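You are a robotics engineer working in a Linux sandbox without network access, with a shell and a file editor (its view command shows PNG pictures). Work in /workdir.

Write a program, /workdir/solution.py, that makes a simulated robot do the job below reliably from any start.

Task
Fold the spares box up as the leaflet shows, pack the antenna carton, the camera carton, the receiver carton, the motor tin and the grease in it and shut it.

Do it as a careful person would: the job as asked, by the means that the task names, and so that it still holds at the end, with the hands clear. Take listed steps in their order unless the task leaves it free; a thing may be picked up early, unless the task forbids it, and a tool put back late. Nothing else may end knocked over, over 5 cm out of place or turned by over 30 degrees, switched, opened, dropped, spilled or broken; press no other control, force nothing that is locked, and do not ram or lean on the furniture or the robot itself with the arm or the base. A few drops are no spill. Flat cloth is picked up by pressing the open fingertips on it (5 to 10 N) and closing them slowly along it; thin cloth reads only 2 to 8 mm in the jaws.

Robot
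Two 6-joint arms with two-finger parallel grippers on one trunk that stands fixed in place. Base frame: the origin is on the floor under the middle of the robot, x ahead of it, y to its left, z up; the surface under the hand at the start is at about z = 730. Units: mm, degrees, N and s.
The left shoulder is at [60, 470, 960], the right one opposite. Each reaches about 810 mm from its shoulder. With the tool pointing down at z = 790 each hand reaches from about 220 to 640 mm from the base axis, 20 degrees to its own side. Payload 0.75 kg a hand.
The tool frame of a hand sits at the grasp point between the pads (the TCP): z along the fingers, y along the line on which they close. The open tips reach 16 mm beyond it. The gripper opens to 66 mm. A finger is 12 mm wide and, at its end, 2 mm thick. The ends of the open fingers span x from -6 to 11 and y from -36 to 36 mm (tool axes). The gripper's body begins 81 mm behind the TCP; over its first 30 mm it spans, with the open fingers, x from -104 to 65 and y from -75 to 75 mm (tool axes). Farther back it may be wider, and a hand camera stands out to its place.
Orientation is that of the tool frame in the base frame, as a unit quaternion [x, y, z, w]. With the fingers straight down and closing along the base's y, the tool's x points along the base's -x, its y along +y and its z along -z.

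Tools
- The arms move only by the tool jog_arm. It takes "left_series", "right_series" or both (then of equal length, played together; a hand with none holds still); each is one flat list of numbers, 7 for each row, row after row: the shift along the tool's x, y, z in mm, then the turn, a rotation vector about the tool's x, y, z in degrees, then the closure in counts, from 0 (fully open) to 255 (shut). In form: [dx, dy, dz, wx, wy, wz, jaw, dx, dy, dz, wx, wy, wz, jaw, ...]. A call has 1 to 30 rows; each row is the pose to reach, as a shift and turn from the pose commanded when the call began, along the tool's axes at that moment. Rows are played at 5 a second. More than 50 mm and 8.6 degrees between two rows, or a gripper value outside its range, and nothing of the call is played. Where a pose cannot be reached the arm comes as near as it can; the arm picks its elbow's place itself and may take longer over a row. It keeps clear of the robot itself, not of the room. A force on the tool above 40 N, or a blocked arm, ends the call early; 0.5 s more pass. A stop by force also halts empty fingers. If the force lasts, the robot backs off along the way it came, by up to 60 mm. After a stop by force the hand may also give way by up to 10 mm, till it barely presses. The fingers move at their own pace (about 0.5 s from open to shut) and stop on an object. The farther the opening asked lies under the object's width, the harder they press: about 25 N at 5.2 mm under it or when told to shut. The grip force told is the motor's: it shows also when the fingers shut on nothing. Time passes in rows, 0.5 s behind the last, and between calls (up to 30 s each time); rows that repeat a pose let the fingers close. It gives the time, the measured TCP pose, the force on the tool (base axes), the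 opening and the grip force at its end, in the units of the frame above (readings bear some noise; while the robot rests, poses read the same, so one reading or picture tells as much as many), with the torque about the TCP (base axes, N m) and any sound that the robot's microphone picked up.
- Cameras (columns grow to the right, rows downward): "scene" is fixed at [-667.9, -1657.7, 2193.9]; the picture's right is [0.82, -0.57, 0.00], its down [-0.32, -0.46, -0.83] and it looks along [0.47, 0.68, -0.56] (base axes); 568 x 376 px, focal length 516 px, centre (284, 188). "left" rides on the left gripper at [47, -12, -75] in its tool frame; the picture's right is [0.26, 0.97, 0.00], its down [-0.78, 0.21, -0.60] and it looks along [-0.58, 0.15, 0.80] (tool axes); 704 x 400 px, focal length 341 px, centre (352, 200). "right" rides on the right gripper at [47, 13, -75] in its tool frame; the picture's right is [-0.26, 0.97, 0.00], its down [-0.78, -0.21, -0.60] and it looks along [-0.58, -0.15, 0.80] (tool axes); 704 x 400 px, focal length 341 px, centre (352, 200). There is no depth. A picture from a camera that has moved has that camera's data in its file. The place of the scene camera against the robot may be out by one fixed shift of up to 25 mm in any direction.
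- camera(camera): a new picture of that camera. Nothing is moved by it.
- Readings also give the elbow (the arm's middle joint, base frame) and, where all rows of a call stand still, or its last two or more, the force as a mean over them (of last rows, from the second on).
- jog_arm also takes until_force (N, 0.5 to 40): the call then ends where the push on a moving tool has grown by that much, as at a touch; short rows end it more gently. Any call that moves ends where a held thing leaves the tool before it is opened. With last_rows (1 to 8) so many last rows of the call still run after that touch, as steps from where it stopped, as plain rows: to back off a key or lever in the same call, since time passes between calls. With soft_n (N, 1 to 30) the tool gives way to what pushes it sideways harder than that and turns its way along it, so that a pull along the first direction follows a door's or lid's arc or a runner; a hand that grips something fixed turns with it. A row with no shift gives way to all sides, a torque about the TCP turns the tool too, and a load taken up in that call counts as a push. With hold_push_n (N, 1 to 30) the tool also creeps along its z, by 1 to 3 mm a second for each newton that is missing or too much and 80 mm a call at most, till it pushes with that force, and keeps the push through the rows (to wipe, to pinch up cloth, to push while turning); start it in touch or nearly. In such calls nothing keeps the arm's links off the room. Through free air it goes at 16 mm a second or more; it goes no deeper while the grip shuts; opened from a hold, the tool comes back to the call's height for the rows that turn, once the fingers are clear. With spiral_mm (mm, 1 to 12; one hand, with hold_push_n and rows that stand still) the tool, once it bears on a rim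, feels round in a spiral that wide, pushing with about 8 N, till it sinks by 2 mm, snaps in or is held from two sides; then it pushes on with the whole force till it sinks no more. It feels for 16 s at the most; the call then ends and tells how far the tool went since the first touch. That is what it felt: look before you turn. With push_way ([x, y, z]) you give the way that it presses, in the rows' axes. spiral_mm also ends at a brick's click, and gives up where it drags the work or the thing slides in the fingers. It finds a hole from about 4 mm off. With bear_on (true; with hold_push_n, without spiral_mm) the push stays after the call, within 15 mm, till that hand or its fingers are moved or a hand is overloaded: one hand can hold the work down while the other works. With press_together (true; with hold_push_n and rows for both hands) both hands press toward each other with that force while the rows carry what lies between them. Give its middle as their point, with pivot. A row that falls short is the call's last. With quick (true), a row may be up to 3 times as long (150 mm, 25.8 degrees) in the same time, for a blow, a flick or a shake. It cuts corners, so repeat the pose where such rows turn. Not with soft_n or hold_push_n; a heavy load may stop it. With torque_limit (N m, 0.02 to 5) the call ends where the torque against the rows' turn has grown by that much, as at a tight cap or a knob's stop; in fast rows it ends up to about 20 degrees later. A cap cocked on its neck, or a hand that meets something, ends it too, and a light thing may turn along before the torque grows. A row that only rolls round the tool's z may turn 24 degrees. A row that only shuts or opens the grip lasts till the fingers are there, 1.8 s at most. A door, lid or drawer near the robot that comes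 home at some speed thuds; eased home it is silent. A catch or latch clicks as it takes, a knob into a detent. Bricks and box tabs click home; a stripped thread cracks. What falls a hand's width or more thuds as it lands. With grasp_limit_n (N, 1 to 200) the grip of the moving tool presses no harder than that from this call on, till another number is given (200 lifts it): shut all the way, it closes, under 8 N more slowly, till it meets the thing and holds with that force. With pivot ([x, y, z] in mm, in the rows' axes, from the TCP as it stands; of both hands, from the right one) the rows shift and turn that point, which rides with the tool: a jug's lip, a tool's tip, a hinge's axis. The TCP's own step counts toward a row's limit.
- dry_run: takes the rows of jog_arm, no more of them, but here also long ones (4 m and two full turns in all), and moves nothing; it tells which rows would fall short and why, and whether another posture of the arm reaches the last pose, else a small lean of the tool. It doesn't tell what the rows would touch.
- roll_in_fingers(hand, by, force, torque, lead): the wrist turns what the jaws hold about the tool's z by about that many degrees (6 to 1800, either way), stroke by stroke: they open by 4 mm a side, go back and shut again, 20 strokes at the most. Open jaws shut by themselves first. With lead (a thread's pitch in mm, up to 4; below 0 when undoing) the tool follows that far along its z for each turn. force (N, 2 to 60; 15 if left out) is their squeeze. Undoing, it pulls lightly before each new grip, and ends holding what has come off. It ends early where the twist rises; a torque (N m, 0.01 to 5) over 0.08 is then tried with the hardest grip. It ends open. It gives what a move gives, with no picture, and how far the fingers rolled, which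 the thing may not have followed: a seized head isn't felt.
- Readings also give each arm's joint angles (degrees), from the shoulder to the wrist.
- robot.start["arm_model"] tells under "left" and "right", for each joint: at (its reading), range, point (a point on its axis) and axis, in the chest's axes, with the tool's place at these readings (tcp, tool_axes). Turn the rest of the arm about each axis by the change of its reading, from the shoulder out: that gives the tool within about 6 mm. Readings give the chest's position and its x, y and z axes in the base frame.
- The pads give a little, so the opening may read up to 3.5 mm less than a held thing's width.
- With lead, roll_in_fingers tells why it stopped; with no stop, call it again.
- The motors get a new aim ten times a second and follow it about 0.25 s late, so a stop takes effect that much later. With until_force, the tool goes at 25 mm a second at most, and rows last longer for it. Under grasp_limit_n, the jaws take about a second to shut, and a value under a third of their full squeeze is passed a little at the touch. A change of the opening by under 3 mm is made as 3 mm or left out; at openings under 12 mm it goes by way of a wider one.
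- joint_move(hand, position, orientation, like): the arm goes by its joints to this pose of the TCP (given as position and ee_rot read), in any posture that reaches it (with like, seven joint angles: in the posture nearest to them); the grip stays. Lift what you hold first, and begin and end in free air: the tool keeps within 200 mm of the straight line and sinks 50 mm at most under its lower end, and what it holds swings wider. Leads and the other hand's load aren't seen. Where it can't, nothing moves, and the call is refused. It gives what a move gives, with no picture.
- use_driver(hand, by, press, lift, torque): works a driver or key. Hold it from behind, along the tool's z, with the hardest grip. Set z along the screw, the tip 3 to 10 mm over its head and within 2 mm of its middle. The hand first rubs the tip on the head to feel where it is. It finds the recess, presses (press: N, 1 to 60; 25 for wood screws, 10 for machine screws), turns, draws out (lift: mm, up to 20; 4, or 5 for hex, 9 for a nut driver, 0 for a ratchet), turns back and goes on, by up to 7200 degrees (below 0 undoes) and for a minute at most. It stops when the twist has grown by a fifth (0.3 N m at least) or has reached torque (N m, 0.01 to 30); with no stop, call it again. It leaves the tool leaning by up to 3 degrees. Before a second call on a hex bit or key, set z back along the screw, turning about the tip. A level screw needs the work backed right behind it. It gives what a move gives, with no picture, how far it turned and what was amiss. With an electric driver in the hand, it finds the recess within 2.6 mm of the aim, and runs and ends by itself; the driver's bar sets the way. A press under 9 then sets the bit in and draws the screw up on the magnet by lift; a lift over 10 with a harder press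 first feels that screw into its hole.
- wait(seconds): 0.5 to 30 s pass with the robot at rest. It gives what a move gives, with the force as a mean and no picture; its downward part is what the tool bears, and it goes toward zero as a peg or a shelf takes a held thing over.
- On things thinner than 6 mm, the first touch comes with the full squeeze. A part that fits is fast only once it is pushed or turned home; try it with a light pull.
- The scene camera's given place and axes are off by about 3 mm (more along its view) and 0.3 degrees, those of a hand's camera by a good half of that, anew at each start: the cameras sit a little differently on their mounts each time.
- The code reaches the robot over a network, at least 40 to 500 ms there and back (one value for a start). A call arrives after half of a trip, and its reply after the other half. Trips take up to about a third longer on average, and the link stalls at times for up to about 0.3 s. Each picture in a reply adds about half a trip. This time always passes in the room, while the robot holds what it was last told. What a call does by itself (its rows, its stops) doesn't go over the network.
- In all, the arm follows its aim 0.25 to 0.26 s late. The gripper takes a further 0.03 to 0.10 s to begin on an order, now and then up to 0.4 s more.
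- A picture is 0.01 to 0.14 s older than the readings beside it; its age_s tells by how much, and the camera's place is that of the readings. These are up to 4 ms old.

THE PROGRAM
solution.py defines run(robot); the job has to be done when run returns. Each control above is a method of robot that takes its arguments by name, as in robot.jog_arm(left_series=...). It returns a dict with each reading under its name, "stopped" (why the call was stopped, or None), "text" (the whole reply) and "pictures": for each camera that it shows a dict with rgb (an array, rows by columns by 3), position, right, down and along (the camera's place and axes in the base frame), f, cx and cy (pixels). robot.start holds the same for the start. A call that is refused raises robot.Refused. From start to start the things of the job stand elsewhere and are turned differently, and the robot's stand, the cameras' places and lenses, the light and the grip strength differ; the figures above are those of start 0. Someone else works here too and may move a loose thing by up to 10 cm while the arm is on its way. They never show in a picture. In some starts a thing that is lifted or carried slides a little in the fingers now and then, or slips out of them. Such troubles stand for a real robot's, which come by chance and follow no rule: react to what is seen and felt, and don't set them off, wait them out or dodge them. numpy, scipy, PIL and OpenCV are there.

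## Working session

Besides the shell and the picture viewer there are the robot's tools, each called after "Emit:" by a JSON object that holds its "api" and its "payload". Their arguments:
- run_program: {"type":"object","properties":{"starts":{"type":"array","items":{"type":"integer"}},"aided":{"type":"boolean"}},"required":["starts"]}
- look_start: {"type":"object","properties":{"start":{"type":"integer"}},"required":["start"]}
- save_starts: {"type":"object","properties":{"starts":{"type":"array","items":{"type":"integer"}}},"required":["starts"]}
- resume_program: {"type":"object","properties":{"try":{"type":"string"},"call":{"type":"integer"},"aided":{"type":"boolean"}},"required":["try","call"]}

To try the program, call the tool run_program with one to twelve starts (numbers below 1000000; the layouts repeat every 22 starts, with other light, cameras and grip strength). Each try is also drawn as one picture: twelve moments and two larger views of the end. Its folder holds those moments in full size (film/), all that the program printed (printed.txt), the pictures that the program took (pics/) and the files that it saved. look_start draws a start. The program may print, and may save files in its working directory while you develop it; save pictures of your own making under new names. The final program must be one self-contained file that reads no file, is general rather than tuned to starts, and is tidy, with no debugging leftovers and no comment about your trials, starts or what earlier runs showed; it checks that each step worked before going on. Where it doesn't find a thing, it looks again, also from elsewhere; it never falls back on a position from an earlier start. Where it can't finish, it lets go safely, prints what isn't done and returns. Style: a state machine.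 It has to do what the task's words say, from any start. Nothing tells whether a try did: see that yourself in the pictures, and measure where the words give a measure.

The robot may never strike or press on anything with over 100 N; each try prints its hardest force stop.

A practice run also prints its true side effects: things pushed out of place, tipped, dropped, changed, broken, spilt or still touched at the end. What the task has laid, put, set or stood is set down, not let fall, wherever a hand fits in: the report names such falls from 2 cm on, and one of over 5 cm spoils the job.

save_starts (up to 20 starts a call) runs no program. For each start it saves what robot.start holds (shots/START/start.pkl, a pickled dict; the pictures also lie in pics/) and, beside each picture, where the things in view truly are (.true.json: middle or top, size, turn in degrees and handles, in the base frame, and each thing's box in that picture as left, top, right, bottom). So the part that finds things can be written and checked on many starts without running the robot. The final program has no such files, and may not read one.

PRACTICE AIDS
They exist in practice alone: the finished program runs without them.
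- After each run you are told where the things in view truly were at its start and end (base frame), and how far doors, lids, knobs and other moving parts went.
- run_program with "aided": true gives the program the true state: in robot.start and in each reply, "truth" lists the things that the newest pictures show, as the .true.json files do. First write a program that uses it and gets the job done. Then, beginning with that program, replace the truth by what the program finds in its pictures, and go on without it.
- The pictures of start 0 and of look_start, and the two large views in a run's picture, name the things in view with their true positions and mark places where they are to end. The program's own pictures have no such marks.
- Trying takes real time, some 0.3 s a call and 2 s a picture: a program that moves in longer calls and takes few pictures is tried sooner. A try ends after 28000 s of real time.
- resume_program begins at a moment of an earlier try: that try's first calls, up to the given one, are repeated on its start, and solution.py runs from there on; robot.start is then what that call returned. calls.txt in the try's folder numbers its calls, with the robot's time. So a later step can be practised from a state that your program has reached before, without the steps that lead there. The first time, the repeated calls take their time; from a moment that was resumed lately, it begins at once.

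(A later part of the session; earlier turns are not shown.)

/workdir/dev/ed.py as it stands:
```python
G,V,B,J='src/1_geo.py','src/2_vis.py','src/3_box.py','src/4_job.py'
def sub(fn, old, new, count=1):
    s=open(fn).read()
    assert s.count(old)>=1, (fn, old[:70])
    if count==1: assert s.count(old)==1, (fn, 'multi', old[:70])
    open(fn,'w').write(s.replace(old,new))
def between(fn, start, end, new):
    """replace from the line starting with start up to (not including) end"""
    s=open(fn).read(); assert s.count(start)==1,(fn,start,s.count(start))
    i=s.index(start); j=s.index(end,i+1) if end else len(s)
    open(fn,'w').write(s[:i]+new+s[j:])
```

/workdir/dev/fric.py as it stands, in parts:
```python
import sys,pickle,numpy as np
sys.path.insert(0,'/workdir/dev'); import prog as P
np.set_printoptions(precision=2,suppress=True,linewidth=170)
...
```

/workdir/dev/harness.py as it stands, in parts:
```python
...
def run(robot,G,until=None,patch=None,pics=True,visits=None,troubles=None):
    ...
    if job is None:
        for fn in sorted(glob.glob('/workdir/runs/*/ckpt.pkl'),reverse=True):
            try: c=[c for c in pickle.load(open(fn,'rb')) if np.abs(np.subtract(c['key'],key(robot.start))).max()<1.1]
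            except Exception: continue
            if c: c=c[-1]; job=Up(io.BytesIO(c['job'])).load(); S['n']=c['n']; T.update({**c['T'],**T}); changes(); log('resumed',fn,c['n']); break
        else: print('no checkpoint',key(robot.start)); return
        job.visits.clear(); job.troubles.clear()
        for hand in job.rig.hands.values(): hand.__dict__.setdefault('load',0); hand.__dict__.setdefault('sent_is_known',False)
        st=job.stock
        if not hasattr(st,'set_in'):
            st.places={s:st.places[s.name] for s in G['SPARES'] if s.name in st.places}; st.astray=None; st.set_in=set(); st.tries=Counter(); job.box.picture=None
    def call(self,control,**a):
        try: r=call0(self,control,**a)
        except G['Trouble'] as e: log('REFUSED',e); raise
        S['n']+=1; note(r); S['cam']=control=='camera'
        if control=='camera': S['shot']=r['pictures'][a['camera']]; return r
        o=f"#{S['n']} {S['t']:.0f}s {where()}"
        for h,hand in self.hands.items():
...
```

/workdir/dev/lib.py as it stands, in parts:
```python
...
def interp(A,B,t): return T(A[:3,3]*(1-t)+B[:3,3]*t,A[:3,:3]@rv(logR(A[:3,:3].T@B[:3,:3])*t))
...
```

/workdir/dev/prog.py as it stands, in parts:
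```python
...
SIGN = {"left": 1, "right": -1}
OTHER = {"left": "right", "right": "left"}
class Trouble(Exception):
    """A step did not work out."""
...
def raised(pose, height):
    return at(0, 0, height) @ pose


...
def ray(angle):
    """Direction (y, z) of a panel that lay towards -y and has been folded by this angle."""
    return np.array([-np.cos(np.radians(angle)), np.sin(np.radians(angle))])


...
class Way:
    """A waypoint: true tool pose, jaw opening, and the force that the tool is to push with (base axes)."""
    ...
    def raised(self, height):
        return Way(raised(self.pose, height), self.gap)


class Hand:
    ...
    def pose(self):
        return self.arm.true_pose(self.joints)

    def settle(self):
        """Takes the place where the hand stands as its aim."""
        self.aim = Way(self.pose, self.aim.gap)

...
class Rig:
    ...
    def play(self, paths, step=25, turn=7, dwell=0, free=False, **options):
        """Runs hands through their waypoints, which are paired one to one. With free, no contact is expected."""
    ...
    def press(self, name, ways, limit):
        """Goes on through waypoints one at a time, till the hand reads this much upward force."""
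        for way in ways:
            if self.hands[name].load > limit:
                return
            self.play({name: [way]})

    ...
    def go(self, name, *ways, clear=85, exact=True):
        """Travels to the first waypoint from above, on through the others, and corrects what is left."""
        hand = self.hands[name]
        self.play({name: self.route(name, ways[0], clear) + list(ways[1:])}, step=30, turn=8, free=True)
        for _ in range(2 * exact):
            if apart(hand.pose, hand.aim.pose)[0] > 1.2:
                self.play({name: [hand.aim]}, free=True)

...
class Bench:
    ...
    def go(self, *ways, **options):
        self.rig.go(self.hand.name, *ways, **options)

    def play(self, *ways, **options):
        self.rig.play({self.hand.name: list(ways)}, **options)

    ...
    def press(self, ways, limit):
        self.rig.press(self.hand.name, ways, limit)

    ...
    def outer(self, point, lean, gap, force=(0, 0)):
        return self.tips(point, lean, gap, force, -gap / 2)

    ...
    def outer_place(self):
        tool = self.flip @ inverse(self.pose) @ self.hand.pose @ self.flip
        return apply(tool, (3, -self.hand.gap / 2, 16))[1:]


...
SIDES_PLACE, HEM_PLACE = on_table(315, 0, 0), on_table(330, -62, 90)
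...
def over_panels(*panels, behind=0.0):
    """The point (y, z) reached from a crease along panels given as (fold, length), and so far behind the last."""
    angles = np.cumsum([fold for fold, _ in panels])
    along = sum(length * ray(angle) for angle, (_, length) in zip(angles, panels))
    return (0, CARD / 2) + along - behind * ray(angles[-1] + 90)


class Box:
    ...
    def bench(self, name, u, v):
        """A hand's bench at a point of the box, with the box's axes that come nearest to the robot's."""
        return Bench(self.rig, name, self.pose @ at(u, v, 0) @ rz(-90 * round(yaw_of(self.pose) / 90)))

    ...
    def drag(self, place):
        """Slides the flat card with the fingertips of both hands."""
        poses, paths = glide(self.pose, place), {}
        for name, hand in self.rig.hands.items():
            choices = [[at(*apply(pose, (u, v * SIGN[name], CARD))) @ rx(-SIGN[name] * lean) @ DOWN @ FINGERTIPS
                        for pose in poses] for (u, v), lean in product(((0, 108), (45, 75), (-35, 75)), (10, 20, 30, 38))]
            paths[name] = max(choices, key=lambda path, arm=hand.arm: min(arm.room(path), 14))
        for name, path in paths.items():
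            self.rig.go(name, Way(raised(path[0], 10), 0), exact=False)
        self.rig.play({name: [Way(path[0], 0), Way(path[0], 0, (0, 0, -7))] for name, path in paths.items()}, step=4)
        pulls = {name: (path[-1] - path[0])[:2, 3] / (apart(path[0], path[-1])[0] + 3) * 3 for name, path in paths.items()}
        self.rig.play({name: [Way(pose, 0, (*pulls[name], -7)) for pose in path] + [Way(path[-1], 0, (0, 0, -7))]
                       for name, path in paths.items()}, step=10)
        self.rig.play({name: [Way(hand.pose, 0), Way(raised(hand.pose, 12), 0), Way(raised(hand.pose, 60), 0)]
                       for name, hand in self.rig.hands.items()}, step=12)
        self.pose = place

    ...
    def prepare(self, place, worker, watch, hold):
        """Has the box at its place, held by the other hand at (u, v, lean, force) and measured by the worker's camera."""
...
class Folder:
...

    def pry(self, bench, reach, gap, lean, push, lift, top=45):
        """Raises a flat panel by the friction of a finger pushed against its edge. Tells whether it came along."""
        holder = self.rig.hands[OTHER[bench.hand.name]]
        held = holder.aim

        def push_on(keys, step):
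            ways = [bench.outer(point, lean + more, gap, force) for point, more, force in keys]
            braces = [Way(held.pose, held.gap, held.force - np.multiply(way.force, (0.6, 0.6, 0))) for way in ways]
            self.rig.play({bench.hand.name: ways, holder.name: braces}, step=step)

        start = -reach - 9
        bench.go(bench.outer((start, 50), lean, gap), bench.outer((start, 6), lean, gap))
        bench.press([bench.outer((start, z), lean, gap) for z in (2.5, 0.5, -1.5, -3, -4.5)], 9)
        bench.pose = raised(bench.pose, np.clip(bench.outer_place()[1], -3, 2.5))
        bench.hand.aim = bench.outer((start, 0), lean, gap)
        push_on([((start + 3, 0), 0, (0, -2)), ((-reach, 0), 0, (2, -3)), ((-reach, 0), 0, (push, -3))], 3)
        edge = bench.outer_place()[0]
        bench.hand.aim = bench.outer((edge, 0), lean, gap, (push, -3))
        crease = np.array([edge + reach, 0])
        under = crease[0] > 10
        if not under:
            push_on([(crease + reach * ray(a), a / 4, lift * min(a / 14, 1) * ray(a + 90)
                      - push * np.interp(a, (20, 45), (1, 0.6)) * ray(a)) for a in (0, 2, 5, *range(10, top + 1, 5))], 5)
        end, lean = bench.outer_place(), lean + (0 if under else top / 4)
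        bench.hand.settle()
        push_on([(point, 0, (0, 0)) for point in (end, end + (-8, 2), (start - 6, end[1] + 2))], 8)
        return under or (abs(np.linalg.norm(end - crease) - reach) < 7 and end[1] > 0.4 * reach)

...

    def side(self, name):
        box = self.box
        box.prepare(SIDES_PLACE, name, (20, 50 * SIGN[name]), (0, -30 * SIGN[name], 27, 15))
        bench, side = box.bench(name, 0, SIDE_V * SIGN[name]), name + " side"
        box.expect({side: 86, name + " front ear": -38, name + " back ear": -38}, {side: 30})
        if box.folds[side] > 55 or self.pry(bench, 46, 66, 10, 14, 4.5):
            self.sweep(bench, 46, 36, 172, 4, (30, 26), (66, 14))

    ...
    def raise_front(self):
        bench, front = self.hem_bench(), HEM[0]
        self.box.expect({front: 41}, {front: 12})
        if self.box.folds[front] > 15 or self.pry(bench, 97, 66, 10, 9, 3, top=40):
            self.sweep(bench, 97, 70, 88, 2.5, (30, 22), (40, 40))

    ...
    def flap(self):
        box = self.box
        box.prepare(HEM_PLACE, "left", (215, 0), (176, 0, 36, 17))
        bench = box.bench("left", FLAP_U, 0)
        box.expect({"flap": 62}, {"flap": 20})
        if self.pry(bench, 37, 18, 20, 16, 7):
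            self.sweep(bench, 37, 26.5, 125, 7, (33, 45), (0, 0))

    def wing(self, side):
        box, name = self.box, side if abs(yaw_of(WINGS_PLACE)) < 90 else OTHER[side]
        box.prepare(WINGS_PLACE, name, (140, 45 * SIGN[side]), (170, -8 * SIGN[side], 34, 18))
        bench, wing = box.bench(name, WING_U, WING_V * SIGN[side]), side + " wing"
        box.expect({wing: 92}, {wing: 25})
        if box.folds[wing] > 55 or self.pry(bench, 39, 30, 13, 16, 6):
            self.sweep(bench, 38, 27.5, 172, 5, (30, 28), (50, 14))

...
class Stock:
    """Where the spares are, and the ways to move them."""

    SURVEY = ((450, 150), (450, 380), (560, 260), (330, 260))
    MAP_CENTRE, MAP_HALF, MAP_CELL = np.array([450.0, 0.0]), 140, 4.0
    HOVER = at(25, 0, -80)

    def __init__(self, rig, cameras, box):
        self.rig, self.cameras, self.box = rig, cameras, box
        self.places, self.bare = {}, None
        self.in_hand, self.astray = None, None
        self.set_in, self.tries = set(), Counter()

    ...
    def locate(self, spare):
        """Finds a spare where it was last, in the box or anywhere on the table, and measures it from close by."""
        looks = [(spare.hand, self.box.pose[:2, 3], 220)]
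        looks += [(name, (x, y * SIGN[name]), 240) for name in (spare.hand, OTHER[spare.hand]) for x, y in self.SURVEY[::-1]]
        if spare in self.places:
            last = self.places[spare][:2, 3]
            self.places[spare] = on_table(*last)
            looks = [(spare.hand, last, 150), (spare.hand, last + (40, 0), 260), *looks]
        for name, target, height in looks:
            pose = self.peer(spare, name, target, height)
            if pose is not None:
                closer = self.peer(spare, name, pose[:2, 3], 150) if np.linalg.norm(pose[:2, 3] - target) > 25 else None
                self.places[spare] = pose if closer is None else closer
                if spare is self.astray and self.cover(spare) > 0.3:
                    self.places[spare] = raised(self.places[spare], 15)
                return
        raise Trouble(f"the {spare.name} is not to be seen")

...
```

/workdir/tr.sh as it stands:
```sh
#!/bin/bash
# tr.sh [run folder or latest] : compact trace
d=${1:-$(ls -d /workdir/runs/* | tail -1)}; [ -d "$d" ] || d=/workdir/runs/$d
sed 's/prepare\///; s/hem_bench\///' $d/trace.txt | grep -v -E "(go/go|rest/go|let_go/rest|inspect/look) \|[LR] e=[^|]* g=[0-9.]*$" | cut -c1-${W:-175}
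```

```bash
cd /workdir && tail -qn1 runs/059_start*/trace.txt; cat > /tmp/e2.py <<'E'
import sys; sys.path.insert(0,'/workdir/dev')
from ed import *
between(B,"    def pry(self","    def side(self",'''    def pry(self, bench, reach, gap, lean, push, lift):
        """Slowly raises a flat panel by the friction of a finger pushed against its edge. Tells whether it came along."""
        holder = self.rig.hands[OTHER[bench.hand.name]]
        held, top = holder.aim, 42

        def push_on(keys, step):
            ways = [bench.outer(point, lean + more, gap, force) for point, more, force in keys]
            braces = [Way(held.pose, held.gap, held.force - np.multiply(way.force, (0.6, 0.6, 0))) for way in ways]
            self.rig.play({bench.hand.name: ways, holder.name: braces}, step=step)

        start = -reach - 9
        bench.go(bench.outer((start, 50), lean, gap), bench.outer((start, 6), lean, gap))
        bench.press([bench.outer((start, z), lean, gap) for z in (2.5, 0.5, -1.5, -3, -4.5)], 9)
        bench.pose = raised(bench.pose, np.clip(bench.outer_place()[1], -3, 2.5))
        bench.hand.aim = bench.outer((start, 0), lean, gap)
        push_on([((start + 3, 0), 0, (0, -2)), *(((-reach, 0), 0, (force, -3)) for force in (2, 4, 7, push))], 3)
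        edge = bench.outer_place()[0]
        bench.hand.aim = bench.outer((edge, 0), lean, gap, (push, -3))
        crease = np.array([edge + reach, 0])
        under = crease[0] > 10
        if not under:
            push_on([(crease + reach * ray(a), a / 4, lift * min(a / 20, 1) * ray(a + 90)
                      - push * np.interp(a, (25, 45), (1, 0.7)) * ray(a))
                     for a in top * np.linspace(0, 1, 14 + reach // 3) ** 1.25], 5)
        end, lean = bench.outer_place(), lean + (0 if under else top / 4)
        bench.hand.settle()
        push_on([(point, 0, (0, 0)) for point in (end, end + (-8, 2), (start - 6, end[1] + 2))], 8)
        return under or np.linalg.norm(end - crease - reach * ray(top)) < 6 + reach / 30

    def sweep(self, bench, reach, radii, top, force, leans, gaps):
        """Pushes a raised panel over from behind; the distance from its crease, the lean and the opening change on the way."""
        def way(angle, share=1):
            radius = np.interp(angle, (0, 30, 70, 140, 156), (reach - 2, reach - 9, radii[0], *radii))
            gap = np.interp(angle, (100, 150), gaps)
            push = share * force * np.interp(angle, (10, 90, 180), (0, 0.8, 1.3)) * ray(angle + 90)
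            y, z = over_panels((angle, radius), behind=1.5 if gap else 3.5)
            return bench.outer((y, max(z, 4)), np.interp(angle, (30, 110), leans), gap, push)

        free = min(top, 144)
        bench.go(bench.outer((-reach - 14, 22), leans[0], gaps[0]), bench.outer((-reach - 9, 4), leans[0], gaps[0]), clear=0)
        bench.play(*(way(angle) for angle in (*range(2, free, 6), free)), step=5, dwell=2)
        bench.press([way(angle) for angle in range(free + 4, top + 1, 4)], 25)
        clear = [bench.outer((-0.9 * reach, z), leans[1], gaps[0]) for z in (0.8 * reach, reach + 30)]
        bench.play(*(way(angle, 0) for angle in np.arange(min(top - 10, 150), top / 2, -12)), *clear, step=8)

''')
sub(B,"self.sweep(bench, 46, 36, 172, 4, (30, 26), (66, 14))","self.sweep(bench, 46, (33, 36), 172, 4, (30, 26), (66, 14))")
sub(B,"self.pry(bench, 97, 66, 10, 9, 3, top=40):\n            self.sweep(bench, 97, 70, 88,","self.pry(bench, 97, 66, 10, 9, 3):\n            self.sweep(bench, 97, (70, 70), 88,")
sub(B,'''box.prepare(HEM_PLACE, "left", (215, 0), (176, 0, 36, 17))''','''box.prepare(HEM_PLACE, "left", (275, 0), (172, 0, 41, 17))''')
sub(B,'''        if self.pry(bench, 37, 18, 20, 16, 7):
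            self.sweep(bench, 37, 26.5, 125,''','''        if self.pry(bench, 37, 24, 13, 15, 6):
            self.sweep(bench, 37, (26.5, 26.5), 125,''')
sub(B,"self.pry(bench, 39, 30, 13, 16, 6):\n            self.sweep(bench, 38, 27.5,","self.pry(bench, 39, 30, 13, 14, 5):\n            self.sweep(bench, 38, (26.5, 27.5),")
between(B,"        self.rig.play({name: [Way(path[0], 0), Way(path[0], 0, (0, 0, -7))]","        self.rig.play({name: [Way(hand.pose, 0), Way(raised(hand.pose, 12)",'''        self.rig.play({name: [Way(path[0], 0)] for name, path in paths.items()}, step=4)
        pulls = {}
        for name, path in paths.items():
            self.rig.press(name, [Way(path[0], 0, (0, 0, -force)) for force in (3, 6, 9)], 12)
            down, along = self.rig.hands[name].aim.force, (path[-1] - path[0])[:3, 3]
            pull = down + 3 * along / (np.linalg.norm(along) + 3)
            pulls[name] = [Way(pose, 0, pull) for pose in path] + [Way(path[-1], 0, down)]
        self.rig.play(pulls, step=10)
''')
# search
sub(J,"SURVEY = ((450, 150), (450, 380), (560, 260), (330, 260))","SURVEY = ((450, 150), (450, 380), (560, 260), (330, 260), (540, 40), (360, 40))")
sub(J,'''        looks = [(spare.hand, self.box.pose[:2, 3], 220)]
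        looks += [(name, (x, y * SIGN[name]), 240) for name in (spare.hand, OTHER[spare.hand]) for x, y in self.SURVEY[::-1]]
''','''        aside = 35 * min(self.misses, 1) * ray(137 * self.misses)
        looks = [(spare.hand, self.box.pose[:2, 3] + aside, 220)]
        looks += [(name, aside + (x, y * SIGN[name]), 240) for name in (spare.hand, OTHER[spare.hand]) for x, y in self.SURVEY[::-1]]
''')
sub(J,'''            looks = [(spare.hand, last, 150), (spare.hand, last + (40, 0), 260), *looks]''','''            looks = [(spare.hand, last + aside, 150), (spare.hand, last + (40, 0), 260), *looks]''')
sub(J,'''        raise Trouble(f"the {spare.name} is not to be seen")''','''        self.misses += 1
        raise Trouble(f"the {spare.name} is not to be seen")''')
sub(J,"self.set_in, self.tries = set(), Counter()","self.set_in, self.tries, self.misses = set(), Counter(), 0")
sub('dev/harness.py',"        st=job.stock\n","        st=job.stock; st.__dict__.setdefault('misses',0)\n")
E
python /tmp/e2.py; for s in 2 4; do W=150 ./tr.sh 059_start$s | awk '/== PACK 0/,/== PACK 3/' | grep -v "fit trust" | grep -v -E "approach/go|move/go" | cut -c1-130; done | head -100
```

```text
END CALIBRATE t=210 CAL4
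END DONE t=1646 CAL1 CLE7 SID6 EAR7 HEM5 FLA6 WIN4 PAC8 SHU3
END DONE t=1372 CAL1 CLE4 SID3 EAR7 HEM4 FLA3 WIN3 PAC7 SHU3
END DONE t=1184 CAL1 CLE5 SID3 EAR7 HEM5 FLA2 WIN3 PAC6 SHU3
END DONE t=1320 CAL1 CLE5 SID6 EAR7 HEM4 FLA2 WIN3 PAC6 SHU3
END DONE t=1395 CAL1 CLE5 SID3 EAR7 HEM5 FLA3 WIN3 PAC6 SHU3
END FLAP t=1358 CAL1 CLE3 SID6 EAR7 HEM7 FLA14
END PACK t=1623 CAL1 CLE6 SID3 EAR7 HEM4 FLA7 WIN3 PAC12
== PACK 0 at call 453
#457 929s bring/carry/go |R e=[-2.7 2.3 0.7] F=[2 1 2] g=34.3
#458 930s bring/carry/go |R e=[-1.1 2.1 0.1] F=[-5 -5 2] g=34.3
#459 931s bring/carry/go |R e=[-1.6 -0.0 -3.7] F=[11 11 -3] g=34.3
#460 933s bring/carry |R e=[0.4 1.0 2.2] F=[-6 -4 5] g=2.0
#461 938s bring/carry |R e=[-0.2 0.9 3.5] F=[-3 -9 1] g=2.0 box=[327 -30 733]@90
#462 940s bring/carry |R e=[-0.7 0.8 0.4] F=[1 2 -5] g=29.6
  #467 camera carton [505 340 730] err=[-1.9 1.9] 0
#469 955s pack/move/lower |L e=[0.1 1.1 -0.9] F=[1 -1 2] g=53.8
#470 956s pack/move/lower |L e=[0.1 -0.9 -0.5] F=[0 1 4] g=53.8
#471 957s pack/move/lower |L e=[-1.5 -0.7 -0.8] F=[-4 1 3] g=53.8
#472 958s pack/move |L e=[-1.0 -1.0 -0.9] F=[-1 1 3] g=36.7 camera=[503 332 741]@-24
#473 960s pack/move |L e=[0.4 -1.4 -1.2] F=[2 -0 -6] g=36.7 camera=[504 332 783]@-24
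#474 965s pack/move |L e=[-1.6 0.5 0.7] F=[-9 12 1] g=36.7 camera=[371 -50 798]@-91/1
#475 966s pack/move/lower |L e=[1.3 -2.8 2.0] F=[0 -1 2] g=36.7 camera=[373 -53 784]@-91/1
#476 967s pack/move/lower |L e=[-1.1 2.8 -3.3] F=[-4 5 1] g=36.7 camera=[371 -47 766]@-90/1
#477 969s pack/move/lower |L e=[0.6 2.0 1.5] F=[-7 12 6] g=36.7 box=[327 -31 731]@90 camera=[372 -48 743]@-91
#478 971s pack/move |L e=[1.5 1.7 -5.5] F=[2 -3 -4] g=43.7 box=[331 -32 732]@90 camera=[374 -48 744]@-90
== PACK 1 at call 478
  #480 camera carton [380 -46 733] err=[1.3 -0.7] 1
  #482 receiver carton [336 441 730] err=[-3.8 2.8] 1
#484 984s pack/move/lower |L e=[-1.1 -0.1 0.3] F=[0 -1 3] g=49.9
#485 985s pack/move/lower |L e=[-1.1 0.8 -0.7] F=[0 -1 2] g=49.9
#486 986s pack/move/lower |L e=[-1.0 1.1 0.2] F=[-1 0 4] g=49.9
#487 988s pack/move |L e=[-1.1 0.8 -0.2] F=[-2 -0 2] g=32.0
#488 989s pack/move |L e=[1.5 0.1 1.6] F=[-0 -0 -4] g=32.0 receiver=[338 435 784]@-26/1
#489 995s pack/move |L e=[-2.8 -0.2 2.2] F=[-4 11 1] g=32.0 receiver=[280 -47 797]@-91
#490 996s pack/move/lower |L e=[1.5 -0.6 -0.0] F=[1 -1 4] g=32.0 receiver=[285 -47 779]@-91
#491 997s pack/move/lower |L e=[0.4 0.0 -0.2] F=[0 -0 2] g=32.0 receiver=[283 -46 766]@-91
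#492 998s pack/move/lower |L e=[0.9 -0.4 2.6] F=[1 -1 7] g=32.0 receiver=[284 -47 742]@-91
#493 1001s pack/move |L e=[0.3 1.3 -4.8] F=[2 -2 -5] g=40.2 box=[329 -32 732]@90 camera=[372 -48 743]@-90 receiver=[282 -46 742]@-
== PACK 2 at call 493
  #495 camera carton [378 -46 733] err=[1.3 -0.9] 1
  #495 receiver carton [287 -44 733] err=[0.1 -0.8] 1
  #498 motor tin [432 -295 730] err=[-1.2 -0.7] 0
#500 1013s pack/move/lower |R e=[-2.6 1.9 -0.2] F=[1 1 2] g=61.6
#501 1014s pack/move/lower |R e=[1.0 -0.5 1.5] F=[-6 -2 2] g=61.6
#502 1015s pack/move/lower |R e=[1.9 -1.0 1.0] F=[1 1 3] g=61.6
#503 1017s pack/move |R e=[2.0 -1.6 0.4] F=[1 0 5] g=44.5
#504 1018s pack/move |R e=[-0.3 -1.2 -1.7] F=[0 1 -5] g=44.5 motor=[428 -297 783]@-30/1
#505 1022s pack/move |R e=[-1.4 0.4 0.6] F=[-3 -5 1] g=44.5 motor=[327 -41 798]@-31/1
#506 1023s pack/move/lower |R e=[-0.9 -0.5 -1.5] F=[-0 -0 3] g=44.5 motor=[328 -42 780]@-31
#507 1024s pack/move/lower |R e=[1.2 0.9 0.9] F=[-4 -8 2] g=44.5 motor=[330 -41 770]@-31
#508 1026s pack/move/lower |R e=[0.8 -0.2 1.9] F=[1 -0 6] g=44.5 motor=[329 -42 744]@-30
#509 1028s pack/move |R e=[-0.5 -1.8 -3.4] F=[0 -0 -6] g=52.3
== PACK 3 at call 509
== PACK 0 at call 439
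#443 1079s bring/carry/go |R e=[0.1 0.8 -1.1] F=[2 2 2] g=36.0
#444 1080s bring/carry/go |R e=[-0.8 -0.2 -0.1] F=[-7 -6 -0] g=36.0
#445 1084s bring/carry |R e=[1.1 -0.3 -0.8] F=[-0 -0 5] g=2.0
#446 1088s bring/carry |R e=[0.1 1.2 -0.1] F=[-2 -7 2] g=2.0 box=[328 -24 732]@90
#447 1091s bring/carry |R e=[0.0 -0.2 -3.0] F=[0 0 -5] g=29.9
  #452 camera carton [389 414 730] err=[0.4 3.2] 0
#454 1109s pack/move/lower |L e=[-0.6 -1.0 0.6] F=[2 -1 4] g=53.9
#455 1111s pack/move/lower |L e=[0.1 -0.2 0.4] F=[2 -2 3] g=53.9
#456 1112s pack/move/lower |L e=[-0.4 1.1 -0.4] F=[-0 -0 4] g=53.9
#457 1114s pack/move |L e=[1.5 0.8 -0.2] F=[3 -1 5] g=36.8
#458 1116s pack/move |L e=[2.1 0.7 0.4] F=[-1 -0 -6] g=36.8 camera=[389 413 784]@-13
#459 1122s pack/move |L e=[0.3 -0.2 1.2] F=[-8 12 0] g=36.8 camera=[373 -45 798]@-91
#460 1123s pack/move/lower |L e=[1.0 2.5 -2.6] F=[-5 9 1] g=36.8 camera=[374 -42 779]@-90/1
#461 1124s pack/move/lower |L e=[0.1 -2.0 3.2] F=[-7 11 2] g=36.8 camera=[374 -46 771]@-91
#462 1126s pack/move/lower |L e=[-0.9 -0.6 2.1] F=[-2 5 6] g=36.8 camera=[372 -45 744]@-91
#463 1129s pack/move |L e=[-1.3 0.6 -5.4] F=[2 -3 -4] g=43.8 box=[330 -25 732]@90 camera=[374 -45 743]@-90
== PACK 1 at call 463
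  #465 camera carton [378 -48 733] err=[1.0 -0.2] -1
  #467 receiver carton [480 454 730] err=[0.2 4.2] -1
#469 1144s pack/move/lower |L e=[-1.0 0.1 0.7] F=[2 -0 2] g=49.6
#470 1145s pack/move/lower |L e=[2.4 0.5 0.8] F=[-7 -0 3] g=49.6
#471 1147s pack/move/lower |L e=[2.2 1.1 1.2] F=[-0 0 3] g=49.6
#472 1149s pack/move |L e=[1.7 0.9 0.4] F=[-3 -0 5] g=32.2
#473 1150s pack/move |L e=[-1.4 -0.0 -2.3] F=[0 1 -5] g=32.2 receiver=[475 454 780]@29/1
#474 1157s pack/move |L e=[6.2 15.4 0.1] F=[-4 10 -0] g=32.2 receiver=[288 -22 795]@89/1
#475 1158s pack/move |L e=[0.6 1.0 -0.0] F=[-4 11 1] g=32.2 receiver=[283 -37 795]@91/1
#476 1160s pack/move/lower |L e=[2.0 0.9 -0.9] F=[1 -0 1] g=32.2 receiver=[284 -37 778]@91
#477 1161s pack/move/lower |L e=[-1.3 1.2 -2.6] F=[-2 5 2] g=32.2 receiver=[281 -36 764]@91
#478 1163s pack/move/lower |L e=[-1.9 -0.1 2.5] F=[-3 7 8] g=32.2 receiver=[281 -37 742]@90
#479 1166s pack/move |L e=[-0.6 -1.9 -0.7] F=[3 -5 -4] g=40.3 box=[326 -26 731]@90 camera=[371 -46 743]@-90 receiver=[278 -37 742]
== PACK 2 at call 479
  #483 camera carton [377 -49 733] err=[1.8 -0.1] -1
  #483 receiver carton [282 -40 733] err=[0.4 -0.4] 0
  #486 motor tin [499 -326 730] err=[-1.5 -0.1] 0
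#488 1186s pack/move/lower |R e=[-0.2 0.3 -0.4] F=[2 2 2] g=62.1
#489 1187s pack/move/lower |R e=[-1.6 -0.3 -0.5] F=[0 1 3] g=62.1
#490 1189s pack/move/lower |R e=[-1.4 -0.9 -1.1] F=[3 0 3] g=62.1
#491 1191s pack/move |R e=[-1.6 -1.1 -1.6] F=[-2 -0 4] g=44.4
#492 1193s pack/move |R e=[-1.3 -1.2 -3.6] F=[-0 -0 -6] g=44.4 motor=[495 -323 781]@74/1
#493 1197s pack/move |R e=[-2.7 0.0 -0.6] F=[-4 -8 0] g=44.4 motor=[323 -36 797]@74
#494 1198s pack/move/lower |R e=[0.8 -0.7 -0.1] F=[-0 1 2] g=44.4 motor=[326 -37 782]@73
#495 1200s pack/move/lower |R e=[0.5 -0.2 0.2] F=[2 1 2] g=44.4 motor=[326 -36 769]@74
#496 1201s pack/move/lower |R e=[0.0 -0.5 2.0] F=[0 -0 9] g=44.4 motor=[326 -37 744]@74
#497 1204s pack/move |R e=[-0.1 -1.3 -3.7] F=[0 0 -5] g=51.6 box=[326 -28 731]@90 receiver=[278 -39 742]@90
== PACK 3 at call 497
```

```bash
cd /workdir && wc -l src/*.py
```

```text
  446 src/1_geo.py
  400 src/2_vis.py
  491 src/3_box.py
  437 src/4_job.py
 1774 total
```

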